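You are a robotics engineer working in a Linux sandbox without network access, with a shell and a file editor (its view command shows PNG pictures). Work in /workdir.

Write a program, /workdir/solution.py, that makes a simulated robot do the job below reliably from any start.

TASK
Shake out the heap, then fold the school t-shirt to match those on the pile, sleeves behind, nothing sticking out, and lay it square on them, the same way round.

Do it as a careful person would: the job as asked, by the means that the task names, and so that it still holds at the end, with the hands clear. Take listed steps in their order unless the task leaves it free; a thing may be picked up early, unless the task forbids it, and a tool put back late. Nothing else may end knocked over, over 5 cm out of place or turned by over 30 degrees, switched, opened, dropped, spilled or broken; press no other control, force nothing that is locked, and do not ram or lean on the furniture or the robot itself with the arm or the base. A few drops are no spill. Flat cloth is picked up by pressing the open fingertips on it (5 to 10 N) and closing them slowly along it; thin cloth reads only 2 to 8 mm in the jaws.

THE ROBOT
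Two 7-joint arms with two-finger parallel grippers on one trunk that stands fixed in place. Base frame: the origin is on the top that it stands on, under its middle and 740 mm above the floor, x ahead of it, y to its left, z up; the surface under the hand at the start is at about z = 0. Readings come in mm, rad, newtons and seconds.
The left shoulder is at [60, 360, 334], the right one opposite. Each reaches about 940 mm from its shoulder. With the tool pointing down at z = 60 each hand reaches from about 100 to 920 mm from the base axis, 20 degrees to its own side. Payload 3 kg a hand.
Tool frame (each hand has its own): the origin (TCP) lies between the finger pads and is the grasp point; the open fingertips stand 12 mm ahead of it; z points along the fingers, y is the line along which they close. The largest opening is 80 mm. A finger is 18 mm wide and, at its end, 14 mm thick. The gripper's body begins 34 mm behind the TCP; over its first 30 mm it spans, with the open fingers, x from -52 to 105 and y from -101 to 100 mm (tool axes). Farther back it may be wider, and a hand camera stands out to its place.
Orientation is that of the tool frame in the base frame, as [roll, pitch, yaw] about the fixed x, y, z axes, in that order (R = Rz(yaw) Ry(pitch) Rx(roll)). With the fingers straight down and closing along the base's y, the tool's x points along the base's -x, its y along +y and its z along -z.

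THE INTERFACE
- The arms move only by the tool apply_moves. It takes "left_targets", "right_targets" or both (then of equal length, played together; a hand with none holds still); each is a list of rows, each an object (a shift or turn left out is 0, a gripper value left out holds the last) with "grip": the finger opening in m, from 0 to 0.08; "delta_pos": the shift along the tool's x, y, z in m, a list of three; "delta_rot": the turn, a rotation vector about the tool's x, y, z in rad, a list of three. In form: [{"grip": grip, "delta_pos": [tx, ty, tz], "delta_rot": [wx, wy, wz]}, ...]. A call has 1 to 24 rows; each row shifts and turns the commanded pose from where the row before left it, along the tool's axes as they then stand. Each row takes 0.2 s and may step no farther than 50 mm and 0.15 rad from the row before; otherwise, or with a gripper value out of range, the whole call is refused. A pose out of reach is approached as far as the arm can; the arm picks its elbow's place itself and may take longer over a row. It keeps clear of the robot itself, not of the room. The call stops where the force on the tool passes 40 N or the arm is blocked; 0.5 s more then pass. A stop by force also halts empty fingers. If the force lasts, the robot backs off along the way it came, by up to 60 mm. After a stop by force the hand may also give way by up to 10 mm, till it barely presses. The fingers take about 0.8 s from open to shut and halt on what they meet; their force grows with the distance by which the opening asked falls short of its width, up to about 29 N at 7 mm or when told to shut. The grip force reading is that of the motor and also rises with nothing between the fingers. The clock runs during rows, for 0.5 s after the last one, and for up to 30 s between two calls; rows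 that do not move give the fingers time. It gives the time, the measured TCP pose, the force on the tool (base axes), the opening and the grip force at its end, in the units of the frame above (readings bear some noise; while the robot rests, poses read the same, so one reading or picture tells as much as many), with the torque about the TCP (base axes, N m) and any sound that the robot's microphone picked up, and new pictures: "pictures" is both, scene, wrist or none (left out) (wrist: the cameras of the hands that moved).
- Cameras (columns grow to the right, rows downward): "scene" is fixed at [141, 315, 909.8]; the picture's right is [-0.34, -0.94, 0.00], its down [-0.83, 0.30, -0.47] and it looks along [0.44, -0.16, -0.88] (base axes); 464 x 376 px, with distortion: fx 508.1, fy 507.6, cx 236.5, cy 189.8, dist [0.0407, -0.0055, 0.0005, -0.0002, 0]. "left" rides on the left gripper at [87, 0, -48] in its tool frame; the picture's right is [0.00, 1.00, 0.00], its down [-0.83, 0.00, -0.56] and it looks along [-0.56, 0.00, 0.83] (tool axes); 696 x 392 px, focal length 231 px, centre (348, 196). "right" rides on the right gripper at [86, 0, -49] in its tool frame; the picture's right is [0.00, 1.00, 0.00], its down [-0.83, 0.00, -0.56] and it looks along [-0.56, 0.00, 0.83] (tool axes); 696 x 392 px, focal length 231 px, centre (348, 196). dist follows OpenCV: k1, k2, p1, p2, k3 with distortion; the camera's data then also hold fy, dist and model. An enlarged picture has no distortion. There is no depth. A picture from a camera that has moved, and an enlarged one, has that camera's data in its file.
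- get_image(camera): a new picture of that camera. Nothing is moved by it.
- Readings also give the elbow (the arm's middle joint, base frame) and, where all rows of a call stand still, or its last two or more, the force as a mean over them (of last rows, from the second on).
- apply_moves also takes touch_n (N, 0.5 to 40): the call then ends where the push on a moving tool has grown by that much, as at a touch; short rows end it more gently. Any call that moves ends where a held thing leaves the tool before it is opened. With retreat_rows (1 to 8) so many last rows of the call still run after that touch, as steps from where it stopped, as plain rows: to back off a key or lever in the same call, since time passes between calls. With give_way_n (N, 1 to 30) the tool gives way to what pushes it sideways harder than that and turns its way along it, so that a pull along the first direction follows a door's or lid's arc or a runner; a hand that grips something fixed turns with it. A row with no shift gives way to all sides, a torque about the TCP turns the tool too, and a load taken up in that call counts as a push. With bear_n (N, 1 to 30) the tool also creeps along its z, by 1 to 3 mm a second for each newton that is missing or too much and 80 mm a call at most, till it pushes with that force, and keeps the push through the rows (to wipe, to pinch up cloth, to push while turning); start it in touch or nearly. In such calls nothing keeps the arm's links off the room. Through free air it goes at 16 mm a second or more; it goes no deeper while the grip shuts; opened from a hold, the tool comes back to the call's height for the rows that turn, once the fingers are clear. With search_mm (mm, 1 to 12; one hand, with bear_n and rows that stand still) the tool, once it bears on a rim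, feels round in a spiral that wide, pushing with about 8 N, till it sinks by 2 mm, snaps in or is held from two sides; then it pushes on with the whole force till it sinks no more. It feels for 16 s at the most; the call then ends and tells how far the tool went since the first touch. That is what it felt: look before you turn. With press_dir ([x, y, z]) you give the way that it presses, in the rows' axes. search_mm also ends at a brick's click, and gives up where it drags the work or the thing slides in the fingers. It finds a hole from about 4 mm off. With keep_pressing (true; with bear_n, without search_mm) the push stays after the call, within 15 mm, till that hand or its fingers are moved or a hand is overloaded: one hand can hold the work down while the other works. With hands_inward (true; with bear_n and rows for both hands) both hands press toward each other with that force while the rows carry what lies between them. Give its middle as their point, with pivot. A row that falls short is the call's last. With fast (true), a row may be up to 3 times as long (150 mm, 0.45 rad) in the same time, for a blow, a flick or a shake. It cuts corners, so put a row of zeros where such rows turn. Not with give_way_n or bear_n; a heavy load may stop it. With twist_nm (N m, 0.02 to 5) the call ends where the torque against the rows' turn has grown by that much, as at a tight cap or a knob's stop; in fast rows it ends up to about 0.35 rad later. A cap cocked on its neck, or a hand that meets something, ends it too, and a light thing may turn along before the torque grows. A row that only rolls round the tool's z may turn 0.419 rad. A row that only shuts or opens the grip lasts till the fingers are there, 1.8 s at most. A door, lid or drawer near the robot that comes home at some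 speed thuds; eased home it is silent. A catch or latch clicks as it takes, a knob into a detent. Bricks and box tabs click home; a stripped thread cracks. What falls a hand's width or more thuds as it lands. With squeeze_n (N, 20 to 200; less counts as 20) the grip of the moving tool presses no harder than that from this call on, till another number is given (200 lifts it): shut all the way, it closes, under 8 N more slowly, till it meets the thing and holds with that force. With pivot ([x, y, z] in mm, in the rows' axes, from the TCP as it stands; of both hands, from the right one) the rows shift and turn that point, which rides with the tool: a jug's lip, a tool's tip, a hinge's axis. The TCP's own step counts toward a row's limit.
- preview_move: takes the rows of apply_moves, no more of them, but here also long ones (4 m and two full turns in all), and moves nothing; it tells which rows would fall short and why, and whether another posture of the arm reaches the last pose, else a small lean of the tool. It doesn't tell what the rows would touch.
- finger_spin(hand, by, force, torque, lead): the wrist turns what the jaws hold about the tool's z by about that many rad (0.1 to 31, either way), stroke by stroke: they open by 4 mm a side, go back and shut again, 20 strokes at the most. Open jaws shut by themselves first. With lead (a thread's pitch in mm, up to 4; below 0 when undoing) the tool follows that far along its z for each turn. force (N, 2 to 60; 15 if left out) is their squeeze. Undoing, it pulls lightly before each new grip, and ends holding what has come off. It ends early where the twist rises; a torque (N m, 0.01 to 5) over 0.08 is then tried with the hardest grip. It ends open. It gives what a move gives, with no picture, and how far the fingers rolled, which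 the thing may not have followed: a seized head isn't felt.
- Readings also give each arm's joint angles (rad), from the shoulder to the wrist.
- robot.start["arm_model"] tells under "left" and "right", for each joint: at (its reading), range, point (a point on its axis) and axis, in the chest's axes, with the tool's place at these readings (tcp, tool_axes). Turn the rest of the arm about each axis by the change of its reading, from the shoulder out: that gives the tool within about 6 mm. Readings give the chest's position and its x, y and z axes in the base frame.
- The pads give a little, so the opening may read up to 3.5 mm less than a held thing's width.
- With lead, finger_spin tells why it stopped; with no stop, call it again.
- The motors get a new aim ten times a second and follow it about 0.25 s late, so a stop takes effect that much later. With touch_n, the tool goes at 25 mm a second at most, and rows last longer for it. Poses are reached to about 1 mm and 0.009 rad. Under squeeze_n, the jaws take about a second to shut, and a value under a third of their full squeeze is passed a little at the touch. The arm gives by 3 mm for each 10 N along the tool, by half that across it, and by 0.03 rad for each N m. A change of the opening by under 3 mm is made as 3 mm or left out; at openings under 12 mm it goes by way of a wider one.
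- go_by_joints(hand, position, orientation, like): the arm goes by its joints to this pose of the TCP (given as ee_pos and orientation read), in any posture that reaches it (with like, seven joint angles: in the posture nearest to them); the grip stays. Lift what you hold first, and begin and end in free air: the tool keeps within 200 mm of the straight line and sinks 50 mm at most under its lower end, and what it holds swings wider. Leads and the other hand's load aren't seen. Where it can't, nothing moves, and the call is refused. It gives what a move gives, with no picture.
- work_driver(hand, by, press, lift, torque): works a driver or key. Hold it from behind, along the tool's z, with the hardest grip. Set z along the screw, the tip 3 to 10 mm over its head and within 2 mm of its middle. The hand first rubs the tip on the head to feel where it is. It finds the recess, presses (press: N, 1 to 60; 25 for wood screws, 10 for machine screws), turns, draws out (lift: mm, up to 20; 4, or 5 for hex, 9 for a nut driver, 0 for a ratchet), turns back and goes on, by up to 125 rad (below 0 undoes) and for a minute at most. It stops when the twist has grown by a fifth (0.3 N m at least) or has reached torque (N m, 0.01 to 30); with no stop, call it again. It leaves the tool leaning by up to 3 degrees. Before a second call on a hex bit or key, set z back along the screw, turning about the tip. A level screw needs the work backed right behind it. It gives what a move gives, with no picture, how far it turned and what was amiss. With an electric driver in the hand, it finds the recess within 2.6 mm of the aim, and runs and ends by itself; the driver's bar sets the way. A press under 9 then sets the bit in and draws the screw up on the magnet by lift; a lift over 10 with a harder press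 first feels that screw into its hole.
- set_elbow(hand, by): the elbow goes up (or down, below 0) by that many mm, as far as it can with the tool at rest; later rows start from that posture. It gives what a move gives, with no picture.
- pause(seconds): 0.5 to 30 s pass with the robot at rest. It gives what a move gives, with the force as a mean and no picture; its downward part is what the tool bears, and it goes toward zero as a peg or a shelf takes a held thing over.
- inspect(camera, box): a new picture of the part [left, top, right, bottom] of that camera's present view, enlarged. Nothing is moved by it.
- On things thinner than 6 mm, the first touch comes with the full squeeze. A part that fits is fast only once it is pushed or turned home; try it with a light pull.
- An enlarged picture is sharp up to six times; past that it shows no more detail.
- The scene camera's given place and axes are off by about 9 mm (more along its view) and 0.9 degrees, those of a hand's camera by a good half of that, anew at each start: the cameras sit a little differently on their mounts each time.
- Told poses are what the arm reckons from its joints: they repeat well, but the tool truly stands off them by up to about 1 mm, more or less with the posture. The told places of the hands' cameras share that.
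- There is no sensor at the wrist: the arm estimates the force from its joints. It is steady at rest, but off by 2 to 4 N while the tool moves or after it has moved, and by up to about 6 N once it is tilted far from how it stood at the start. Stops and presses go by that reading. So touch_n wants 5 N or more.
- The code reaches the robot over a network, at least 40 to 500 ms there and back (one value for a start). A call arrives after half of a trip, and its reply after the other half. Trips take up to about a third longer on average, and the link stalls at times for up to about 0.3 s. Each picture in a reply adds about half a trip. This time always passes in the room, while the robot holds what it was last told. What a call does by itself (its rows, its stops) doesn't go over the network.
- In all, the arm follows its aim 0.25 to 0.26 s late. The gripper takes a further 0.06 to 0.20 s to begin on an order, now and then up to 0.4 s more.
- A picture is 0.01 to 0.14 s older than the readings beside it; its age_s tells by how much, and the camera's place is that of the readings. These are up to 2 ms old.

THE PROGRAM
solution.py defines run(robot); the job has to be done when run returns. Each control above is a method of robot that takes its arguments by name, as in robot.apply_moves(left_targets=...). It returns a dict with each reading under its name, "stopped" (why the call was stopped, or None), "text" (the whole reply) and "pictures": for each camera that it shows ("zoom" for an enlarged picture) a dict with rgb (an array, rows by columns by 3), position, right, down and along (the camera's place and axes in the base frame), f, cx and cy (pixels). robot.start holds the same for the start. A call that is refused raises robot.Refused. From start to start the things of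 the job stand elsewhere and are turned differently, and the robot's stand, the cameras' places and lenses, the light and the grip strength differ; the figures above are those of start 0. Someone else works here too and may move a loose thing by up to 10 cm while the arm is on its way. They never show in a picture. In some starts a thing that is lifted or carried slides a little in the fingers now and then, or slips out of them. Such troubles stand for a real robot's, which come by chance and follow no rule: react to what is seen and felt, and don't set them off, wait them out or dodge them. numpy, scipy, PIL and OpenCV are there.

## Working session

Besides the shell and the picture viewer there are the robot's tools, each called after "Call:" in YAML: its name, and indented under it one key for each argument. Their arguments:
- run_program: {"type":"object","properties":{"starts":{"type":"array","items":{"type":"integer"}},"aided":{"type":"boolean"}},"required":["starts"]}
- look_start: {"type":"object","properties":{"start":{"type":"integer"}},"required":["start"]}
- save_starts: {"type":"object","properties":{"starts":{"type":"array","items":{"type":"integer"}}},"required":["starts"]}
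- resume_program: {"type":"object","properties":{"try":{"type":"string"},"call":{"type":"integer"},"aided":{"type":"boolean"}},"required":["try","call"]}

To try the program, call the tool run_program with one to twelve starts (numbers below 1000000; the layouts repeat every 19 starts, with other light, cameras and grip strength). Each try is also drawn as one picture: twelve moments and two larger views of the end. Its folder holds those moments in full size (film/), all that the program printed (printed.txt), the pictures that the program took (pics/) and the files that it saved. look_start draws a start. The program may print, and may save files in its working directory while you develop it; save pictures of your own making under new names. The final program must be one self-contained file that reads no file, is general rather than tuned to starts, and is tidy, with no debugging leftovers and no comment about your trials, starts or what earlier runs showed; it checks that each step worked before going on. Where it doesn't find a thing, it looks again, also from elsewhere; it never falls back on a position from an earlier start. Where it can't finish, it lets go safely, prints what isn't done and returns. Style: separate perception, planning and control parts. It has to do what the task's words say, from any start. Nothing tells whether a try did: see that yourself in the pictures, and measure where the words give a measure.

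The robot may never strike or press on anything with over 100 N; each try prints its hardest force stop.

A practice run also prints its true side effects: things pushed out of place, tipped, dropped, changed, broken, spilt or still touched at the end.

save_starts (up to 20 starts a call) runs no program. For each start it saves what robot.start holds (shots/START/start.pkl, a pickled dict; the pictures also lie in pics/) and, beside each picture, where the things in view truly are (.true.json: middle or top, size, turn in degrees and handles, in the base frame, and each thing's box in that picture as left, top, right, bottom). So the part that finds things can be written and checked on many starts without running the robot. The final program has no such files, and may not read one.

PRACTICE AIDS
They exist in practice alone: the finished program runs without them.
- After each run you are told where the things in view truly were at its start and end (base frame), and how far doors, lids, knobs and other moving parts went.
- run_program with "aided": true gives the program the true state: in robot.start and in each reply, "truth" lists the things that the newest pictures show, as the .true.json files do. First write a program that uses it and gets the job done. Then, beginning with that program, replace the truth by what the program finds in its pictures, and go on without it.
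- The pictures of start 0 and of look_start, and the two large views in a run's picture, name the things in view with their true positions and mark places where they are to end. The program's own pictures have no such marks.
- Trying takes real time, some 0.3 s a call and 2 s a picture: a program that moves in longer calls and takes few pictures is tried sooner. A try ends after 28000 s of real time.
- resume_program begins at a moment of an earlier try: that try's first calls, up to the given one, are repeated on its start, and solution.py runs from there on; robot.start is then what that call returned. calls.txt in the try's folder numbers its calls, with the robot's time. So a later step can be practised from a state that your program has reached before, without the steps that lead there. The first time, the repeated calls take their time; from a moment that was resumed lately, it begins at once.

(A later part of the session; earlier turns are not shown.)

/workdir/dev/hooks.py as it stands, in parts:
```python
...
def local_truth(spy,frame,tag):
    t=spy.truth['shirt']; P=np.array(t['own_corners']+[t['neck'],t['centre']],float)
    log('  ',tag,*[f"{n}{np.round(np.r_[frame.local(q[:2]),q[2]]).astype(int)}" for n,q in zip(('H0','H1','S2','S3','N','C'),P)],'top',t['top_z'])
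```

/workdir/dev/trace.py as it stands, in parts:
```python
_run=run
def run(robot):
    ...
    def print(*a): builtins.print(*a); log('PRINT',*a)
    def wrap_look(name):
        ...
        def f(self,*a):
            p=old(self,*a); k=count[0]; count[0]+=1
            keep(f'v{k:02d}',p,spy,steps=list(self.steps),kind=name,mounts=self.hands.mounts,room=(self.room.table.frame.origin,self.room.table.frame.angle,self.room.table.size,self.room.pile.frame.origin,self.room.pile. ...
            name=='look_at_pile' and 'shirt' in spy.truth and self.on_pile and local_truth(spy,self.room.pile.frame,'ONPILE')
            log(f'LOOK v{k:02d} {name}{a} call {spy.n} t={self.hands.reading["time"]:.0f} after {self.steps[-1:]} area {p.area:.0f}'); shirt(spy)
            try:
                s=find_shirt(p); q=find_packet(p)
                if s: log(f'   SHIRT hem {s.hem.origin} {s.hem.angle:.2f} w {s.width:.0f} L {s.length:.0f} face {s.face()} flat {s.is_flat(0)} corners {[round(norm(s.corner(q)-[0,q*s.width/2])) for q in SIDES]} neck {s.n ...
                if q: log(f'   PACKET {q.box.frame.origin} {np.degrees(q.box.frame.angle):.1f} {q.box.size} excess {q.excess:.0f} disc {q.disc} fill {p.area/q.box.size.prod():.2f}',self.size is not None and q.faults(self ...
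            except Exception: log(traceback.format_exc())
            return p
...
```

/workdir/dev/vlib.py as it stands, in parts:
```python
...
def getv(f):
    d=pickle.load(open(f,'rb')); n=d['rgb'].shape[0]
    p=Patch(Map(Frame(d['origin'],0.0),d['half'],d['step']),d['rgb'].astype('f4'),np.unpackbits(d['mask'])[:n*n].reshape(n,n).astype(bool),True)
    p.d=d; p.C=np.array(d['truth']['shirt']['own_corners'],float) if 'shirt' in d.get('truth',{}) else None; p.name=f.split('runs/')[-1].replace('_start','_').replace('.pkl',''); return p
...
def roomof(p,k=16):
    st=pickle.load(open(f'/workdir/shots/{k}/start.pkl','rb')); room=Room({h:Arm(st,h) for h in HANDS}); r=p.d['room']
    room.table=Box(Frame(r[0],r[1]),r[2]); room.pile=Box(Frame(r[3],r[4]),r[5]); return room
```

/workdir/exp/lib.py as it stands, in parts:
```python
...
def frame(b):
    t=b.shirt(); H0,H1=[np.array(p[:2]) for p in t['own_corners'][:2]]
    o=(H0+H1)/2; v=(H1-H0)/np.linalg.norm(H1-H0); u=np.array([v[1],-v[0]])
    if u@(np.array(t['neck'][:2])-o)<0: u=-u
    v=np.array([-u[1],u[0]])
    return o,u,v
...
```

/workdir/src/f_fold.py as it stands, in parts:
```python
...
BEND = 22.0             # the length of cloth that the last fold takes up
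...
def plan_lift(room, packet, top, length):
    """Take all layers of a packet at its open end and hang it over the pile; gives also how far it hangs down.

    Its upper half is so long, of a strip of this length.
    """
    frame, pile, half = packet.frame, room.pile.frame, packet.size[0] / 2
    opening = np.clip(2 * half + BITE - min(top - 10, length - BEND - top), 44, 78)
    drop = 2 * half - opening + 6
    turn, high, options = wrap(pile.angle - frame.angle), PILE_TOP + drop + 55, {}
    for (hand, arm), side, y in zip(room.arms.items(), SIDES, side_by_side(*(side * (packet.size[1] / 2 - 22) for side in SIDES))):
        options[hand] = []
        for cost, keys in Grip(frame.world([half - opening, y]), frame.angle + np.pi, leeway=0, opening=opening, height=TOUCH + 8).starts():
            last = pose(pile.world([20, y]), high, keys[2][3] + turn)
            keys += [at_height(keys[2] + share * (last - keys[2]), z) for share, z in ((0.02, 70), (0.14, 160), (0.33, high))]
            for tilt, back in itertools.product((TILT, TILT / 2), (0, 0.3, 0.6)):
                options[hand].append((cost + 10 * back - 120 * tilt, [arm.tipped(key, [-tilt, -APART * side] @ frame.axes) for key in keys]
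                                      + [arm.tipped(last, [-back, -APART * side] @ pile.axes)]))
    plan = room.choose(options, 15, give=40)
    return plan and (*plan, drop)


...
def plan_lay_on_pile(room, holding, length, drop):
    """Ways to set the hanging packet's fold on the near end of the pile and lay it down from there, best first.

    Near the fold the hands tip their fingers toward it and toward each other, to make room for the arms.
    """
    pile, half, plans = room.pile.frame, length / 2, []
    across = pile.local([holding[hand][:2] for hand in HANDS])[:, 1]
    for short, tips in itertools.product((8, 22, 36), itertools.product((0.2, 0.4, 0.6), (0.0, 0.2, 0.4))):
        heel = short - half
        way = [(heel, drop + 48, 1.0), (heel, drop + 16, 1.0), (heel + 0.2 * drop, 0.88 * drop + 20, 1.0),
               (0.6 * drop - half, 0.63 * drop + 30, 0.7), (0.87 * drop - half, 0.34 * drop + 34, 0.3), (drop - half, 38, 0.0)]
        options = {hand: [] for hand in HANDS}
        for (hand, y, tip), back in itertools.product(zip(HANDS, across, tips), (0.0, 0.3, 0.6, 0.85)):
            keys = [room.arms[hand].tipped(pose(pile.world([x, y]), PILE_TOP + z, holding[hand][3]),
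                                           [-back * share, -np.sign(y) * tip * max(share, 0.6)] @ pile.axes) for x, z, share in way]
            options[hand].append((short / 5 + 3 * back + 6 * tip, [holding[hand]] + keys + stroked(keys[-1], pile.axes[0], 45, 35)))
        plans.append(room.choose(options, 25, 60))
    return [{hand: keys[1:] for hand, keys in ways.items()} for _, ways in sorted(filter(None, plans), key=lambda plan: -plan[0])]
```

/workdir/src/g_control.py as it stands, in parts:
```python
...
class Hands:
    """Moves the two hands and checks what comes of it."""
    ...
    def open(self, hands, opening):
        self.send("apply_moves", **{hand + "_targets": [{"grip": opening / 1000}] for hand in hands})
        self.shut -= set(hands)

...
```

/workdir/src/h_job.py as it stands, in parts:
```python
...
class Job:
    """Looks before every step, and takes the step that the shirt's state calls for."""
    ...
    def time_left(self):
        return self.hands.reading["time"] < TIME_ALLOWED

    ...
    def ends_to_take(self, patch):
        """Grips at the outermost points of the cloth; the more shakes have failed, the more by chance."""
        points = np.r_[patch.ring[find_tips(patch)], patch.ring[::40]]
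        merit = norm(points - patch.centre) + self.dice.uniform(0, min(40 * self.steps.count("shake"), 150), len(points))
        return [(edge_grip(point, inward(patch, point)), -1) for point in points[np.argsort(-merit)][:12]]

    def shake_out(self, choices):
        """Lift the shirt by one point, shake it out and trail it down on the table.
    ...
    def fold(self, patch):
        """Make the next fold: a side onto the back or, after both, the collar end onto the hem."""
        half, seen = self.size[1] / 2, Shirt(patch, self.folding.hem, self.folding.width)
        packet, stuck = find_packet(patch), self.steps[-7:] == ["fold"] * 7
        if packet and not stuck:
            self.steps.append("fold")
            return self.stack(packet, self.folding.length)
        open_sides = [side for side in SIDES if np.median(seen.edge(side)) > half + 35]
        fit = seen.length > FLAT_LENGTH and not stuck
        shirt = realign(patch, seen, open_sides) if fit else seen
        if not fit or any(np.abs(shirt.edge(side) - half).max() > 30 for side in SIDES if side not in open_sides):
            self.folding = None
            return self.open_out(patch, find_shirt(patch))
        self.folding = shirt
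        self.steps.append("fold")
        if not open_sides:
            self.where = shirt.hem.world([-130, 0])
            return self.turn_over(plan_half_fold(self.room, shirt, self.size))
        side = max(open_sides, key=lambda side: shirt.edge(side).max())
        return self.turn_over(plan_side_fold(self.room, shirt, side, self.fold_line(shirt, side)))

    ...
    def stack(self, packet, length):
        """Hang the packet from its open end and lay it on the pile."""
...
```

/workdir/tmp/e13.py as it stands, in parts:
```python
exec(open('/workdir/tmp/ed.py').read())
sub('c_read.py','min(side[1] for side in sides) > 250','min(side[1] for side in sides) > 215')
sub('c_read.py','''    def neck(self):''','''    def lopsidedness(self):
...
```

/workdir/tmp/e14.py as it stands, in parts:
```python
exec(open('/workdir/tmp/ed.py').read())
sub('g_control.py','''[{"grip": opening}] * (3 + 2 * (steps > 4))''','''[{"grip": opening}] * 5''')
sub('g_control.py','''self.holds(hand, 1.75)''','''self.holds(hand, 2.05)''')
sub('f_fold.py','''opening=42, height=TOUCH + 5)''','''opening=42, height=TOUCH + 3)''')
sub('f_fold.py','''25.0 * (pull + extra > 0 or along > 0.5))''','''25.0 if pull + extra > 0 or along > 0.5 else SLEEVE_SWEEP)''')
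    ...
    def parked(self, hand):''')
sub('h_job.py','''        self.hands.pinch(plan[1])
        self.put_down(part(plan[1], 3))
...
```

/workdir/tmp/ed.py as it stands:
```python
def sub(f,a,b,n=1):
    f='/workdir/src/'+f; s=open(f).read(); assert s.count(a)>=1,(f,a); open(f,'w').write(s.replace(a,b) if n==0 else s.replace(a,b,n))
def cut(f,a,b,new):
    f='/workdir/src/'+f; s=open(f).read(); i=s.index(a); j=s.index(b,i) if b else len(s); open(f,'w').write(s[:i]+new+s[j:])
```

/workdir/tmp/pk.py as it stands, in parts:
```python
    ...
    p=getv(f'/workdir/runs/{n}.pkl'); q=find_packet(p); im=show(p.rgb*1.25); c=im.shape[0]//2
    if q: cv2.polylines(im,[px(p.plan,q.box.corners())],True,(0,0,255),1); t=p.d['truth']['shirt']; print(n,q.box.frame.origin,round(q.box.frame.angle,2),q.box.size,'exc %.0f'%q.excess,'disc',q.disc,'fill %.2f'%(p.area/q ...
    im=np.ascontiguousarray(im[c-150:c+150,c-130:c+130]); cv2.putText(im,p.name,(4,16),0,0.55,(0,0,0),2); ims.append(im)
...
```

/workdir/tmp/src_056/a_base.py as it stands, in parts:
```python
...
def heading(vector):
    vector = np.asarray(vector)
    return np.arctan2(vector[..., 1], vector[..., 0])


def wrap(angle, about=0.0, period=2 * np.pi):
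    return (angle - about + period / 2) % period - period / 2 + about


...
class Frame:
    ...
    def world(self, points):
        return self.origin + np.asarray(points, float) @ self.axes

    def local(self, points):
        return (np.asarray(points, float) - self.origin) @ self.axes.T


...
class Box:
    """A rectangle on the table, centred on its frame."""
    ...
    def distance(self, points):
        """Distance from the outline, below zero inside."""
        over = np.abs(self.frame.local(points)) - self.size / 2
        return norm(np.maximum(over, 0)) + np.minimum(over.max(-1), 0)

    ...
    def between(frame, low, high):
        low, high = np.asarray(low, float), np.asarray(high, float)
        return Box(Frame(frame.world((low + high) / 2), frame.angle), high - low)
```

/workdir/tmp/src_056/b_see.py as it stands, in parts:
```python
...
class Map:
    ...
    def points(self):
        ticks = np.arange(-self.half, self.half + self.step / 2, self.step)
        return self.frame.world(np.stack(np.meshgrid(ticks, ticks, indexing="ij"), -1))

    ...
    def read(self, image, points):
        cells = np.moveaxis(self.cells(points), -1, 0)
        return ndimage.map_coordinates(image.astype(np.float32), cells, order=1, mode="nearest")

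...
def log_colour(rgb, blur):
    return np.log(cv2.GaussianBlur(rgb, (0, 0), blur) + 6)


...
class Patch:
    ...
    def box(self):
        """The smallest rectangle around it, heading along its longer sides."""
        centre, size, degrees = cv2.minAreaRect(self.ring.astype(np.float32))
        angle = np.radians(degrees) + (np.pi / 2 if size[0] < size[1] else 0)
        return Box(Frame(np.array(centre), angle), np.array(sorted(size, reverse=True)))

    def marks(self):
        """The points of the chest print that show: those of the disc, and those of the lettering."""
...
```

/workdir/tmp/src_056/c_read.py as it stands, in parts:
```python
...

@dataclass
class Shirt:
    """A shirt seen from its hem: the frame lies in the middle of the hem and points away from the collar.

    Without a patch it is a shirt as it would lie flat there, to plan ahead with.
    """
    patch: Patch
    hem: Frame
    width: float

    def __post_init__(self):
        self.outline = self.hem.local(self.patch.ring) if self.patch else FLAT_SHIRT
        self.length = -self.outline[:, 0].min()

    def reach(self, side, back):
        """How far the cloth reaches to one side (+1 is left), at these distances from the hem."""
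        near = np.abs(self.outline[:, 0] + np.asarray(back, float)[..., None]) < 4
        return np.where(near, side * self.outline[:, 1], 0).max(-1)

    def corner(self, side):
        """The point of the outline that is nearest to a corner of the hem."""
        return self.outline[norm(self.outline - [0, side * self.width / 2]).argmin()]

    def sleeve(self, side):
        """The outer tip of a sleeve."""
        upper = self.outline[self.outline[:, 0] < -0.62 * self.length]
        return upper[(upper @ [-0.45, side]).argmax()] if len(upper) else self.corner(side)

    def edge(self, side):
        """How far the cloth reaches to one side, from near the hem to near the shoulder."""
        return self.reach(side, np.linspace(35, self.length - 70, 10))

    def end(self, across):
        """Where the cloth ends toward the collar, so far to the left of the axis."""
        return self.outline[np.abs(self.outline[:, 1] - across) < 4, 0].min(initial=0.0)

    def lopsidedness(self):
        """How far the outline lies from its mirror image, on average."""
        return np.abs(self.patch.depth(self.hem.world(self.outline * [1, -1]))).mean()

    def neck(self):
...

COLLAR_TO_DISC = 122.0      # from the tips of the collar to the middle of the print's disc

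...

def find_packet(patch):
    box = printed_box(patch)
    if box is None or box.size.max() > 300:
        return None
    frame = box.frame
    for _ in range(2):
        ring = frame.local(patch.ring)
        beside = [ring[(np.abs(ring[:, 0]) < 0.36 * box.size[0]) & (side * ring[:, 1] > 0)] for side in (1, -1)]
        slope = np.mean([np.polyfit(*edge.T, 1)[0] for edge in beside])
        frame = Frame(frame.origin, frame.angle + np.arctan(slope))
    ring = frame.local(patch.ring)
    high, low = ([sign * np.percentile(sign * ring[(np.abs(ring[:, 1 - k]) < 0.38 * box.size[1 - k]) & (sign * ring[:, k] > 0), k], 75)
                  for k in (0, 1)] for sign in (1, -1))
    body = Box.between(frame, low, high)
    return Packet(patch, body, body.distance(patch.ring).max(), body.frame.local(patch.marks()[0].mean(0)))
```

```bash
cd /workdir; cat > tmp/e1.py <<'E'
exec(open('/workdir/tmp/ed.py').read())
cut('c_read.py',"@dataclass\nclass Packet","def find_packet",'''@dataclass
class Packet:
    """A folded shirt that lies front up."""
    patch: Patch
    box: Box        # its body, heading toward the collar

    def __post_init__(self):
        disc, letters = map(self.box.frame.local, self.patch.marks())
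        self.disc = disc.mean(0)
        self.letters = letters[(np.abs(letters - self.disc + [46, 0]) < [20, 52]).all(-1)]

    def upper_length(self):
        """From the fold to the tips of the collar."""
        return self.box.size[0] / 2 + self.disc[0] + COLLAR_TO_DISC

    def excess(self):
        """How far anything sticks out of the sides or of the fold."""
        ring, half = self.box.frame.local(self.patch.ring), self.box.size / 2
        edges = [(way, ring[(ring @ way > 0.5 * half @ np.abs(way)) & (np.abs(ring @ way[::-1]) < 0.85 * half @ np.abs(way[::-1]))])
                 for way in np.array([(0, 1), (0, -1), (-1, 0)])]
        return max((ring @ way).max() - np.median(edge @ way) for way, edge in edges)

    def creases(self):
        """The area of the shadows around the print."""
        colour, plan = log_colour(self.patch.rgb, 1.5), self.patch.plan
        printed = ndimage.binary_dilation(colour[..., 0] > np.median(colour[..., 0][self.patch.mask]) + 0.6, iterations=6)
        chest = (np.abs(self.box.frame.local(plan.points()) - self.disc + [12, 0]) < 68).all(-1) & (self.patch.depths > 10)
        shade = colour[..., 2][chest & ~printed]
        return np.clip((np.median(shade) - shade - 0.15) / 0.25, 0, 1).sum() * plan.step ** 2

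    def print_angle(self):
        """The heading in which the lettering stands."""
        if len(self.letters) < 50:
            return self.box.frame.angle
        return self.box.frame.angle + wrap(heading(np.linalg.eigh(np.cov(self.letters.T))[1][:, 0]), 0, np.pi)

    def faults(self, size):
        """What keeps it from matching folded shirts of this size."""
        length, width = self.box.size - size
        return failed({"too long or too short": -24 < min(length, self.upper_length() - size[0]) and length < 14,
                       "too wide or too narrow": abs(width) < 18, "something sticks out": self.excess() < 13,
                       "collar off the middle": abs(self.disc[1]) < 14, "creased": self.creases() < 900,
                       "not square": self.patch.area > 0.9 * self.box.size.prod()})

    def faults_on(self, pile):
        """What keeps it from lying square on the pile, whose outline merges with its own."""
        disc = pile.frame.local(self.box.frame.world(self.disc))
        return failed({"over the pile's edge": pile.distance(self.patch.ring).max() < 25, "something sticks out": self.excess() < 13.5,
                       "off the pile's middle": abs(disc[0] + COLLAR_TO_DISC - pile.size[0] / 2 - 5) < 22 and abs(disc[1]) < 17,
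                       "turned": abs(wrap(self.print_angle() - pile.frame.angle)) < 0.15, "creased": self.creases() < 550})


def failed(checks):
    return [fault for fault, fine in checks.items() if not fine]


''')
sub('c_read.py',"""    body = Box.between(frame, low, high)
    return Packet(patch, body, body.distance(patch.ring).max(), body.frame.local(patch.marks()[0].mean(0)))""","    return Packet(patch, Box.between(frame, low, high))")
sub('f_fold.py',"(drop - half, 38, 0.0)]","(drop - half - 8, 38, 0.0)]")
sub('h_job.py',"""        if packet and not stuck:
            self.steps.append("fold")
            return self.stack(packet, self.folding.length)
""","""        if packet and not stuck:
            if self.time_left() and (faults := packet.faults(self.size)):
                print("Beginning anew:", ", ".join(faults))
                self.folding = None
                return self.shake_out(self.ends_to_take(patch))
            self.steps.append("fold")
            return self.stack(packet, self.folding.length)
""")
E
python tmp/e1.py; sed -i 's/excess {q.excess:.0f}/excess {q.excess():.0f} crease {q.creases():.0f}/' dev/trace.py; sed -i "s/q.excess,/q.excess(),/" tmp/pk.py; cat > tmp/feat.py <<'E'
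exec(open('/workdir/dev/vlib.py').read())
for pat in sys.argv[2:]:
    for f in sorted(glob.glob(f'/workdir/runs/{pat}/v*.pkl')):
        p=getv(f); st=p.d['steps']; pile=roomof(p).pile
        if not(sys.argv[1]=='table' and p.d['kind']=='look' and st[-1:]==['fold'] and p.area<60000 or sys.argv[1]=='pile' and p.d['kind']!='look' and st[-1:]==['stack']): continue
        q=find_packet(p)
        if not q: print(p.name,None); continue
        s=f"{p.name} size {q.box.size} exc {q.excess():.0f} crease {q.creases():.0f} "
        if sys.argv[1]=='table': print(s,f"disc {q.disc} upper {q.upper_length():.0f} fill {p.area/q.box.size.prod():.2f}",q.faults(pile.size+10))
        else:
            t=p.d['truth'].get('shirt')
            print(s,f"over {pile.distance(p.ring).max():.0f} disc {pile.frame.local(q.box.frame.world(q.disc))} turn {wrap(q.print_angle()-pile.frame.angle):.2f}",t and (pile.frame.local(t['neck'][:2]).round(),t['top_z']),q.faults_on(pile))
E
python tmp/feat.py table '055_*' '056_*';python tmp/feat.py pile '055_*' '056_*'
```

```text
055_76/v08 size [229.8 214.4] exc 3 crease 5  disc [-12.5   3.6] upper 224 fill 0.95 ['too wide or too narrow']
055_79/v07 size [194.7 186.6] exc 4 crease 538  disc [ 7.3 -4.1] upper 227 fill 0.98 ['too long or too short']
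055_80/v09 size [223.6 195.7] exc 11 crease 386  disc [-5.5  8.9] upper 228 fill 0.96 []
055_81/v07 size [230.  183.2] exc 6 crease 755  disc [ 1.3 -4.9] upper 238 fill 0.96 []
055_82/v07 size [222.7 195.3] exc 4 crease 267  disc [-4.9 -6. ] upper 228 fill 0.97 []
055_83/v08 size [216.7 176.5] exc 10 crease 359  disc [-11.1  -4. ] upper 219 fill 0.97 []
055_84/v09 size [230.3 192.3] exc 7 crease 101  disc [-7.3 11.5] upper 230 fill 0.96 []
055_84/v11 None
055_85/v07 size [211.3 188.4] exc 12 crease 526  disc [-2.3 -3. ] upper 225 fill 0.93 []
055_86/v10 None
055_88/v09 size [224.1 179.9] exc 8 crease 22  disc [1.3 1.8] upper 235 fill 0.96 []
055_93/v07 size [203.1 191.8] exc 4 crease 233  disc [-7.3 -5.3] upper 216 fill 0.99 []
056_103/v09 size [227.4 175.2] exc 8 crease 42  disc [-2.5  5.1] upper 233 fill 0.96 []
056_103/v11 None
056_104/v07 size [221.3 189.1] exc 2 crease 407  disc [-6.5 -0.2] upper 226 fill 0.97 []
056_105/v07 size [219.7 191.5] exc 6 crease 391  disc [-11.3 -17.3] upper 221 fill 0.96 ['collar off the middle']
056_107/v08 size [237.2 185.1] exc 9 crease 189  disc [ 1.7 -5.7] upper 242 fill 0.94 []
056_89/v08 size [232.8 189.8] exc 8 crease 438  disc [3.7 8.2] upper 242 fill 0.94 []
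056_90/v08 size [210.5 191.3] exc 5 crease 272  disc [5.5 3.2] upper 233 fill 0.96 []
056_91/v09 size [229.7 191.4] exc 5 crease 316  disc [8.6 4.3] upper 245 fill 0.95 []
056_91/v11 None
056_92/v08 size [233.4 194.7] exc 2 crease 120  disc [-12.6   9.5] upper 226 fill 0.97 []
056_92/v10 None
056_94/v07 size [221.6 185.6] exc 2 crease 107  disc [-4.2  1.9] upper 229 fill 0.96 []
056_95/v07 size [219.4 194.1] exc 4 crease 262  disc [-12.9  -9.6] upper 219 fill 0.96 []
056_95/v09 None
056_97/v10 size [237.7 221.2] exc 18 crease 1558  disc [ 1.4 16. ] upper 242 fill 0.88 ['too long or too short', 'too wide or too narrow', 'something sticks out', 'collar off the middle', 'creased', 'not square']
056_98/v07 size [223.5 190.8] exc 6 crease 364  disc [ 8.7 -0.1] upper 242 fill 0.95 []
055_76/v10 size [230.5 217.4] exc 2 crease 453  over 24 disc [-10.1   0.5] turn -0.03 (array([112., -14.]), 85.0) []
055_79/v09 size [208.2 180.5] exc 6 crease 1385  over 15 disc [8.  2.3] turn -0.12 (array([ 52., -18.]), 116.0) ['creased']
055_80/v11 size [228.6 205.2] exc 15 crease 271  over 23 disc [16.6  7.2] turn -0.16 (array([121.,   6.]), 88.0) ['something sticks out', "off the pile's middle", 'turned']
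055_81/v09 size [247.2 196.5] exc 6 crease 383  over 25 disc [43.8 -9.3] turn 0.07 (array([118., -20.]), 96.0) ["over the pile's edge", "off the pile's middle"]
055_82/v09 size [224.4 198.6] exc 3 crease 12  over 16 disc [31.1 -8.7] turn -0.03 (array([122., -12.]), 86.0) ["off the pile's middle"]
055_83/v10 size [219.2 184.2] exc 6 crease 113  over 14 disc [ 6.1 -8.9] turn 0.01 (array([103.,  -3.]), 89.0) []
055_85/v09 size [211.9 191.3] exc 8 crease 891  over 14 disc [-5.7 -7.8] turn -0.02 (array([85.,  4.]), 99.0) ['creased']
055_88/v11 size [244.3 188.9] exc 3 crease 244  over 41 disc [75.7 -6.9] turn -0.02 (array([139., -16.]), 82.0) ["over the pile's edge", "off the pile's middle"]
055_93/v09 size [238.1 194.6] exc 6 crease 484  over 40 disc [18.6 -7.4] turn -0.32 (array([124.,  -8.]), 94.0) ["over the pile's edge", "off the pile's middle", 'turned']
056_104/v09 size [231.8 196.5] exc 3 crease 33  over 28 disc [24.6 -1.6] turn 0.02 (array([126.,  -2.]), 88.0) ["over the pile's edge", "off the pile's middle"]
056_105/v09 size [208.  204.8] exc 16 crease 713  over 36 disc [ -8.5 -24. ] turn -0.03 (array([ 76., -54.]), 96.0) ["over the pile's edge", 'something sticks out', "off the pile's middle", 'creased']
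056_107/v10 size [231.7 190.7] exc 7 crease 128  over 21 disc [16.9 -7. ] turn -0.10 (array([104.,  -4.]), 102.0) ["off the pile's middle"]
056_89/v10 size [219.2 189.9] exc 14 crease 239  over 23 disc [6.2 1.2] turn 0.06 (array([ 93., -15.]), 92.0) ['something sticks out']
056_90/v10 size [206.5 193.2] exc 4 crease 442  over 13 disc [7.7 3. ] turn 0.06 (array([ 87., -17.]), 97.0) []
056_94/v09 size [207.8 185.4] exc 4 crease 1058  over 10 disc [2.2 2.4] turn 0.06 (array([76., -9.]), 96.0) ['creased']
056_97/v12 None
```

```bash
cd /workdir; cat > tmp/e1.py <<'E'
exec(open('/workdir/tmp/ed.py').read())
sub('c_read.py',"COLLAR_TO_DISC = 122.0 ","COLLAR_TO_DISC = 116.0 ")
sub('c_read.py',"pile.size[0] / 2 - 5) < 22","pile.size[0] / 2 - 3) < 22")
sub('f_fold.py',"min(top - 10, length - BEND - top)","min(top - 4, length - BEND - 6 - top)")
E
python tmp/e1.py; cat > exp/e47.py <<'E'
class Stop(Exception): pass
def limited(hard):
    old=Job.step
    def f(self):
        if self.hands.reading['time']>hard: raise Stop()
        return old(self)
    Job.step=f
def main(spy):
    global TIME_ALLOWED
    TIME_ALLOWED=400; limited(420)
    old=Hands.open
    def op(self,hands,w):
        if JOB[0].on_pile: spy.get_image(camera='right'); local_truth(spy,JOB[0].room.pile.frame,'LAID')
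        old(self,hands,w)
    Hands.open=op
    JOB=[]; oi=Job.__init__
    def ini(self,r): oi(self,r); JOB.append(self)
    Job.__init__=ini
    _run(spy)
E
python tmp/dry.py 056_start104/v07:v04 056_start104/v06:v04 056_start105/v07:v04 056_start97/v10:v07; rm -rf tmp/var[0-9]*; ./mk.sh dev/hooks.py dev/trace.py exp/e47.py; cp -r src tmp/src_058
```

```text
056_start104/v07 ['fold', 'fold', 'stack'] cpu 0.6 sim 26
056_start104/v06 ['fold', 'fold'] cpu 0.2 sim 18
Beginning anew: collar off the middle
056_start105/v07 ['fold', 'shake'] cpu 0.4 sim 21
Beginning anew: too long or too short, too wide or too narrow, something sticks out, collar off the middle, creased, not square
056_start97/v10 ['fold', 'shake'] cpu 0.4 sim 21
```

Call:
run_program:
  starts: [108,109,110,111,112,113,114,116,117,118,120,122]
  aided: true

```text
start 108: the program ran to its end; ended at 267 s after 99 calls; force stops 0; side effects: school tee is still touched; picture: runs/058_start108/film.png
truly, at the start (base frame, mm): blue school t-shirt middle [479.0, 456.0, 32.0], its own corners (two of the hem, then the upper outer ends) [[400.0, 466.0, 1.0], [473.0, 461.0, 1.0], [510.0, 351.0, 1.0], [438.0, 542.0, 1.0]], the middle of its top edge [557.0, 419.0, 5.0], 20% lying open; dial middle [750.0, -40.0, 208.0], turned to 0.0 degrees (shut 0.0, open 355.0); kitchen timer middle [750.0, -40.0, 177.0], turned 0.0 degrees; empty can middle [920.0, 0.0, 219.0], turned 0.0 degrees; kitchen scale middle [780.0, -300.0, 169.0], turned 0.0 degrees
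truly, at the end (base frame, mm): blue school t-shirt middle [413.0, -80.0, 181.0], its own corners (two of the hem, then the upper outer ends) [[448.0, -37.0, 258.0], [436.0, -119.0, 255.0], [409.0, -135.0, 155.0], [399.0, -103.0, 176.0]], the middle of its top edge [447.0, -100.0, 257.0], 9% lying open; folded school t-shirt middle [300.0, -346.0, 39.0], turned -105.0 degrees; dial middle [750.0, -40.0, 208.0], turned to 0.0 degrees (shut 0.0, open 355.0); kitchen timer middle [750.0, -40.0, 177.0], turned 0.0 degrees; folded school t-shirt middle [298.0, -344.0, 18.0], turned -107.0 degrees; laundry board middle [298.0, -343.0, 4.0], turned -106.0 degrees
truly, parts that move: dial turns from 0 (shut) to 355 (open) degrees: 0 at the start, 0 to 0 on the way, 0 at the end; kitchen scale tare button slides from 0 (shut) to 2 (open) mm: -0 at the start, -0 to -0 on the way, -0 at the end; gadget drawer slides from 0 (shut) to 390 (open) mm: 0 at the start, 0 to 0 on the way, 0 at the end; tub drawer slides from 0 (shut) to 390 (open) mm: 0 at the start, 0 to 0 on the way, 0 at the end

start 109: the program ran to its end; ended at 433 s after 184 calls; force stops 0; side effects: none; picture: runs/058_start109/film.png
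truly, at the start (base frame, mm): blue school t-shirt middle [554.0, 362.0, 32.0], its own corners (two of the hem, then the upper outer ends) [[475.0, 361.0, 1.0], [548.0, 366.0, 1.0], [599.0, 261.0, 1.0], [503.0, 442.0, 1.0]], the middle of its top edge [637.0, 336.0, 5.0], 21% lying open; dial middle [800.0, -140.0, 208.0], turned to 0.0 degrees (shut 0.0, open 355.0); kitchen timer middle [800.0, -140.0, 177.0], turned 0.0 degrees
truly, at the end (base frame, mm): blue school t-shirt middle [500.0, -6.0, 9.0], its own corners (two of the hem, then the upper outer ends) [[522.0, 234.0, 4.0], [492.0, 42.0, 1.0], [530.0, -204.0, 21.0], [318.0, 106.0, 9.0]], the middle of its top edge [418.0, -134.0, 4.0], 53% lying open; folded school t-shirt middle [318.0, -439.0, 39.0], turned -119.0 degrees; folded school t-shirt middle [316.0, -430.0, 18.0], turned -122.0 degrees
truly, parts that move: dial turns from 0 (shut) to 355 (open) degrees: 0 at the start, 0 to 0 on the way, 0 at the end; gadget drawer slides from 0 (shut) to 390 (open) mm: 0 at the start, 0 to 0 on the way, 0 at the end
Beginning anew: too long or too short
Not done: the shirt is not folded and on the pile

start 110: the program ran to its end; ended at 256 s after 110 calls; force stops 0; side effects: school tee is still touched; picture: runs/058_start110/film.png
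truly, at the start (base frame, mm): blue school t-shirt middle [494.0, 278.0, 32.0], its own corners (two of the hem, then the upper outer ends) [[416.0, 291.0, 1.0], [488.0, 283.0, 1.0], [521.0, 171.0, 1.0], [457.0, 365.0, 1.0]], the middle of its top edge [571.0, 238.0, 5.0], 20% lying open; dial middle [750.0, -190.0, 208.0], turned to 0.0 degrees (shut 0.0, open 355.0); kitchen timer middle [750.0, -190.0, 177.0], turned 0.0 degrees; empty can middle [920.0, -150.0, 219.0], turned 0.0 degrees
truly, at the end (base frame, mm): blue school t-shirt middle [422.0, -130.0, 183.0], its own corners (two of the hem, then the upper outer ends) [[440.0, -76.0, 248.0], [437.0, -174.0, 263.0], [432.0, -173.0, 199.0], [423.0, -152.0, 171.0]], the middle of its top edge [457.0, -137.0, 277.0], 9% lying open; dial middle [750.0, -190.0, 208.0], turned to 0.0 degrees (shut 0.0, open 355.0); kitchen timer middle [750.0, -190.0, 177.0], turned 0.0 degrees; folded school t-shirt middle [307.0, -518.0, 39.0], turned -80.0 degrees; folded school t-shirt middle [307.0, -508.0, 18.0], turned -83.0 degrees; laundry board middle [304.0, -515.0, 4.0], turned -81.0 degrees; kitchen scale middle [780.0, -450.0, 169.0], turned 0.0 degrees
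truly, parts that move: dial turns from 0 (shut) to 355 (open) degrees: 0 at the start, 0 to 0 on the way, 0 at the end; gadget drawer slides from 0 (shut) to 390 (open) mm: 0 at the start, 0 to 0 on the way, 0 at the end; tub drawer slides from 0 (shut) to 390 (open) mm: 0 at the start, 0 to 0 on the way, 0 at the end

start 111: the program ran to its end; ended at 430 s after 184 calls; force stops 0; side effects: none; picture: runs/058_start111/film.png
truly, at the start (base frame, mm): blue school t-shirt middle [557.0, 304.0, 32.0], its own corners (two of the hem, then the upper outer ends) [[478.0, 316.0, 1.0], [551.0, 309.0, 1.0], [585.0, 198.0, 1.0], [519.0, 391.0, 1.0]], the middle of its top edge [634.0, 265.0, 5.0], 21% lying open; dial middle [800.0, -140.0, 208.0], turned to 0.0 degrees (shut 0.0, open 355.0); kitchen timer middle [800.0, -140.0, 177.0], turned 0.0 degrees
truly, at the end (base frame, mm): blue school t-shirt middle [383.0, -2.0, 6.0], its own corners (two of the hem, then the upper outer ends) [[599.0, 151.0, 10.0], [603.0, -136.0, 13.0], [336.0, -192.0, 12.0], [295.0, 201.0, 3.0]], the middle of its top edge [187.0, -22.0, 2.0], 87% lying open; folded school t-shirt middle [315.0, -460.0, 39.0], turned -97.0 degrees; folded school t-shirt middle [313.0, -463.0, 18.0], turned -100.0 degrees; laundry board middle [313.0, -457.0, 4.0], turned -99.0 degrees
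truly, parts that move: dial turns from 0 (shut) to 355 (open) degrees: 0 at the start, 0 to 0 on the way, 0 at the end; gadget drawer slides from 0 (shut) to 390 (open) mm: 0 at the start, 0 to 0 on the way, 0 at the end
Beginning anew: too long or too short
Not done: the shirt is not folded and on the pile

start 112: the program ran to its end; ended at 418 s after 169 calls; force stops 0; side effects: none; picture: runs/058_start112/film.png
truly, at the start (base frame, mm): blue school t-shirt middle [490.0, 254.0, 32.0], its own corners (two of the hem, then the upper outer ends) [[416.0, 283.0, 1.0], [485.0, 260.0, 1.0], [493.0, 144.0, 1.0], [472.0, 347.0, 1.0]], the middle of its top edge [556.0, 198.0, 5.0], 20% lying open
truly, at the end (base frame, mm): blue school t-shirt middle [398.0, -1.0, 13.0], its own corners (two of the hem, then the upper outer ends) [[411.0, -281.0, 5.0], [291.0, -14.0, 12.0], [386.0, 162.0, 1.0], [363.0, 54.0, 11.0]], the middle of its top edge [373.0, 160.0, 18.0], 39% lying open; folded school t-shirt middle [266.0, -524.0, 39.0], turned -97.0 degrees; folded school t-shirt middle [264.0, -526.0, 18.0], turned -100.0 degrees; laundry board middle [264.0, -520.0, 4.0], turned -99.0 degrees
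truly, parts that move: dial turns from 0 (shut) to 355 (open) degrees: 0 at the start, 0 to 0 on the way, 0 at the end; gadget drawer slides from 0 (shut) to 390 (open) mm: 0 at the start, 0 to 0 on the way, 0 at the end; tub drawer slides from 0 (shut) to 390 (open) mm: 0 at the start, 0 to 0 on the way, 0 at the end
Beginning anew: too long or too short
Looking again: no cloth between the fingers
Not done: the shirt is not folded and on the pile

start 113: the program ran to its end; ended at 303 s after 127 calls; force stops 0; side effects: school tee is still touched; picture: runs/058_start113/film.png
truly, at the start (base frame, mm): blue school t-shirt middle [538.0, 302.0, 32.0], its own corners (two of the hem, then the upper outer ends) [[458.0, 302.0, 1.0], [531.0, 306.0, 1.0], [582.0, 201.0, 1.0], [487.0, 382.0, 1.0]], the middle of its top edge [620.0, 275.0, 5.0], 21% lying open; dial middle [800.0, -140.0, 208.0], turned to 0.0 degrees (shut 0.0, open 355.0); kitchen timer middle [800.0, -140.0, 177.0], turned 0.0 degrees
truly, at the end (base frame, mm): blue school t-shirt middle [464.0, -124.0, 177.0], its own corners (two of the hem, then the upper outer ends) [[481.0, -80.0, 267.0], [488.0, -156.0, 261.0], [474.0, -197.0, 180.0], [476.0, -125.0, 185.0]], the middle of its top edge [501.0, -113.0, 275.0], 9% lying open; dial middle [800.0, -140.0, 208.0], turned to 0.0 degrees (shut 0.0, open 355.0); kitchen timer middle [800.0, -140.0, 177.0], turned 0.0 degrees; folded school t-shirt middle [315.0, -414.0, 39.0], turned -84.0 degrees; folded school t-shirt middle [315.0, -408.0, 18.0], turned -87.0 degrees; laundry board middle [312.0, -412.0, 4.0], turned -85.0 degrees; kitchen scale middle [830.0, -400.0, 169.0], turned 0.0 degrees
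truly, parts that move: dial turns from 0 (shut) to 355 (open) degrees: 0 at the start, 0 to 0 on the way, 0 at the end; gadget drawer slides from 0 (shut) to 390 (open) mm: 0 at the start, 0 to 0 on the way, 0 at the end

start 114: the program ran to its end; ended at 358 s after 129 calls; force stops 0; side effects: school tee is still touched; picture: runs/058_start114/film.png
truly, at the start (base frame, mm): blue school t-shirt middle [548.0, 330.0, 32.0], its own corners (two of the hem, then the upper outer ends) [[473.0, 358.0, 1.0], [543.0, 336.0, 1.0], [553.0, 220.0, 1.0], [528.0, 423.0, 1.0]], the middle of its top edge [615.0, 276.0, 5.0], 21% lying open; dial middle [800.0, -140.0, 208.0], turned to 0.0 degrees (shut 0.0, open 355.0); kitchen timer middle [800.0, -140.0, 177.0], turned 0.0 degrees; empty can middle [970.0, -100.0, 219.0], turned 0.0 degrees
truly, at the end (base frame, mm): blue school t-shirt middle [454.0, -142.0, 189.0], its own corners (two of the hem, then the upper outer ends) [[481.0, -109.0, 274.0], [480.0, -168.0, 260.0], [456.0, -203.0, 182.0], [447.0, -155.0, 201.0]], the middle of its top edge [491.0, -142.0, 281.0], 9% lying open; dial middle [800.0, -140.0, 208.0], turned to 0.0 degrees (shut 0.0, open 355.0); kitchen timer middle [800.0, -140.0, 177.0], turned 0.0 degrees; folded school t-shirt middle [316.0, -461.0, 39.0], turned -98.0 degrees; folded school t-shirt middle [315.0, -463.0, 18.0], turned -101.0 degrees; laundry board middle [314.0, -458.0, 4.0], turned -100.0 degrees; kitchen scale middle [830.0, -400.0, 169.0], turned 0.0 degrees
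truly, parts that move: dial turns from 0 (shut) to 355 (open) degrees: 0 at the start, 0 to 0 on the way, 0 at the end; gadget drawer slides from 0 (shut) to 390 (open) mm: 0 at the start, 0 to 0 on the way, 0 at the end

start 116: the program ran to its end; ended at 433 s after 168 calls; force stops 5, the hardest at 55 N; side effects: none; picture: runs/058_start116/film.png
truly, at the start (base frame, mm): blue school t-shirt middle [411.0, 501.0, 32.0], its own corners (two of the hem, then the upper outer ends) [[340.0, 465.0, 1.0], [403.0, 501.0, 1.0], [496.0, 430.0, 1.0], [330.0, 549.0, 1.0]], the middle of its top edge [497.0, 514.0, 5.0], 20% lying open; dial middle [750.0, 10.0, 208.0], turned to 0.0 degrees (shut 0.0, open 355.0); kitchen timer middle [750.0, 10.0, 177.0], turned 0.0 degrees; empty can middle [920.0, 50.0, 219.0], turned 0.0 degrees; kitchen scale middle [780.0, -250.0, 169.0], turned 0.0 degrees
truly, at the end (base frame, mm): blue school t-shirt middle [410.0, 78.0, 15.0], its own corners (two of the hem, then the upper outer ends) [[528.0, 111.0, 21.0], [516.0, 26.0, 23.0], [394.0, 31.0, 11.0], [411.0, 139.0, 9.0]], the middle of its top edge [446.0, 76.0, 38.0], 27% lying open; kitchen timer middle [750.0, 10.0, 177.0], turned 0.0 degrees; folded school t-shirt middle [314.0, -310.0, 18.0], turned -106.0 degrees; laundry board middle [313.0, -307.0, 4.0], turned -104.0 degrees
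truly, parts that move: dial turns from 0 (shut) to 355 (open) degrees: 0 at the start, 0 to 0 on the way, 0 at the end; kitchen scale tare button slides from 0 (shut) to 2 (open) mm: -0 at the start, -0 to -0 on the way, -0 at the end; gadget drawer slides from 0 (shut) to 390 (open) mm: 0 at the start, 0 to 0 on the way, 0 at the end; tub drawer slides from 0 (shut) to 390 (open) mm: 0 at the start, 0 to 0 on the way, 0 at the end
Looking again: stopped in row 2 (right hand): the force on the tool passed its limit at 55 N (the readings are from after the stop); the commanded pose is now the measured one
Looking again: stopped in row 2 (right hand): the force on the tool passed its limit at 48 N (the readings are from after the stop); the commanded pose is now the measured one
Looking again: stopped in row 14 (left hand): the arm was blocked (arm near the other arm); the commanded pose is now the measured one

start 117: the program ran to its end; ended at 419 s after 187 calls; force stops 0; side effects: none; picture: runs/058_start117/film.png
truly, at the start (base frame, mm): blue school t-shirt middle [470.0, 476.0, 32.0], its own corners (two of the hem, then the upper outer ends) [[391.0, 470.0, 1.0], [463.0, 480.0, 1.0], [521.0, 378.0, 1.0], [414.0, 552.0, 1.0]], the middle of its top edge [554.0, 455.0, 5.0], 21% lying open; dial middle [750.0, 10.0, 208.0], turned to 0.0 degrees (shut 0.0, open 355.0); kitchen timer middle [750.0, 10.0, 177.0], turned 0.0 degrees
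truly, at the end (base frame, mm): blue school t-shirt middle [374.0, 31.0, 5.0], its own corners (two of the hem, then the upper outer ends) [[591.0, -93.0, 10.0], [589.0, 189.0, 8.0], [292.0, 181.0, 1.0], [304.0, -98.0, 1.0]], the middle of its top edge [174.0, 20.0, 2.0], 89% lying open
truly, parts that move: dial turns from 0 (shut) to 355 (open) degrees: 0 at the start, 0 to 0 on the way, 0 at the end; gadget drawer slides from 0 (shut) to 390 (open) mm: 0 at the start, 0 to 0 on the way, 0 at the end; kitchen scale tare button slides from 0 (shut) to 2 (open) mm: -0 at the start, -0 to -0 on the way, -0 at the end; tub drawer slides from 0 (shut) to 390 (open) mm: 0 at the start, 0 to 0 on the way, 0 at the end
Looking again: stopped in row 13 (left hand): the arm was blocked (arm near the other arm); the commanded pose is now the measured one
Beginning anew: too long or too short
Not done: the shirt is not folded and on the pile

start 118: the program ran to its end; ended at 410 s after 161 calls; force stops 0; side effects: none; picture: runs/058_start118/film.png
truly, at the start (base frame, mm): blue school t-shirt middle [471.0, 476.0, 32.0], its own corners (two of the hem, then the upper outer ends) [[393.0, 460.0, 1.0], [463.0, 478.0, 1.0], [534.0, 385.0, 1.0], [405.0, 544.0, 1.0]], the middle of its top edge [557.0, 465.0, 5.0], 21% lying open; dial middle [750.0, 10.0, 208.0], turned to 0.0 degrees (shut 0.0, open 355.0); kitchen timer middle [750.0, 10.0, 177.0], turned 0.0 degrees
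truly, at the end (base frame, mm): blue school t-shirt middle [372.0, 12.0, 4.0], its own corners (two of the hem, then the upper outer ends) [[604.0, 107.0, 2.0], [569.0, -183.0, 6.0], [296.0, -80.0, 10.0], [313.0, 260.0, 11.0]], the middle of its top edge [177.0, 49.0, 3.0], 89% lying open
truly, parts that move: dial turns from 0 (shut) to 355 (open) degrees: 0 at the start, 0 to 0 on the way, 0 at the end; gadget drawer slides from 0 (shut) to 390 (open) mm: 0 at the start, 0 to 0 on the way, 0 at the end; tub drawer slides from 0 (shut) to 390 (open) mm: 0 at the start, 0 to 0 on the way, 0 at the end; kitchen scale tare button slides from 0 (shut) to 2 (open) mm: -0 at the start, -0 to -0 on the way, -0 at the end
Beginning anew: too long or too short
Not done: the shirt is not folded and on the pile

start 120: the program ran to its end; ended at 273 s after 117 calls; force stops 0; side effects: school tee is still touched; picture: runs/058_start120/film.png
truly, at the start (base frame, mm): blue school t-shirt middle [551.0, 421.0, 32.0], its own corners (two of the hem, then the upper outer ends) [[473.0, 437.0, 1.0], [546.0, 426.0, 1.0], [574.0, 313.0, 1.0], [517.0, 510.0, 1.0]], the middle of its top edge [627.0, 378.0, 5.0], 21% lying open; dial middle [800.0, -90.0, 208.0], turned to 0.0 degrees (shut 0.0, open 355.0); kitchen timer middle [800.0, -90.0, 177.0], turned 0.0 degrees
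truly, at the end (base frame, mm): blue school t-shirt middle [470.0, -99.0, 177.0], its own corners (two of the hem, then the upper outer ends) [[490.0, -51.0, 263.0], [486.0, -137.0, 249.0], [479.0, -151.0, 198.0], [478.0, -56.0, 175.0]], the middle of its top edge [499.0, -105.0, 241.0], 10% lying open; dial middle [800.0, -90.0, 208.0], turned to 0.0 degrees (shut 0.0, open 355.0); kitchen timer middle [800.0, -90.0, 177.0], turned 0.0 degrees; folded school t-shirt middle [353.0, -395.0, 39.0], turned -77.0 degrees; folded school t-shirt middle [352.0, -386.0, 18.0], turned -80.0 degrees; laundry board middle [349.0, -393.0, 4.0], turned -78.0 degrees
truly, parts that move: dial turns from 0 (shut) to 355 (open) degrees: 0 at the start, 0 to 0 on the way, 0 at the end; gadget drawer slides from 0 (shut) to 390 (open) mm: 0 at the start, 0 to 0 on the way, 0 at the end

start 122: the program ran to its end; ended at 434 s after 187 calls; force stops 0; side effects: none; picture: runs/058_start122/film.png
truly, at the start (base frame, mm): blue school t-shirt middle [502.0, 271.0, 32.0], its own corners (two of the hem, then the upper outer ends) [[423.0, 277.0, 1.0], [496.0, 275.0, 1.0], [538.0, 166.0, 1.0], [459.0, 354.0, 1.0]], the middle of its top edge [582.0, 237.0, 5.0], 21% lying open; dial middle [750.0, -190.0, 208.0], turned to 0.0 degrees (shut 0.0, open 355.0); kitchen timer middle [750.0, -190.0, 177.0], turned 0.0 degrees; empty can middle [920.0, -150.0, 219.0], turned 0.0 degrees
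truly, at the end (base frame, mm): blue school t-shirt middle [448.0, 1.0, 5.0], its own corners (two of the hem, then the upper outer ends) [[235.0, 154.0, 2.0], [235.0, -156.0, 11.0], [560.0, -240.0, 11.0], [566.0, 244.0, 12.0]], the middle of its top edge [493.0, 0.0, 6.0], 80% lying open; folded school t-shirt middle [306.0, -486.0, 39.0], turned -64.0 degrees; folded school t-shirt middle [303.0, -486.0, 18.0], turned -67.0 degrees; laundry board middle [302.0, -485.0, 4.0], turned -65.0 degrees
truly, parts that move: dial turns from 0 (shut) to 355 (open) degrees: 0 at the start, 0 to 0 on the way, 0 at the end; gadget drawer slides from 0 (shut) to 390 (open) mm: 0 at the start, 0 to 0 on the way, 0 at the end; tub drawer slides from 0 (shut) to 390 (open) mm: 0 at the start, 0 to 0 on the way, 0 at the end
Beginning anew: too long or too short
Not done: the shirt is not folded and on the pile
```

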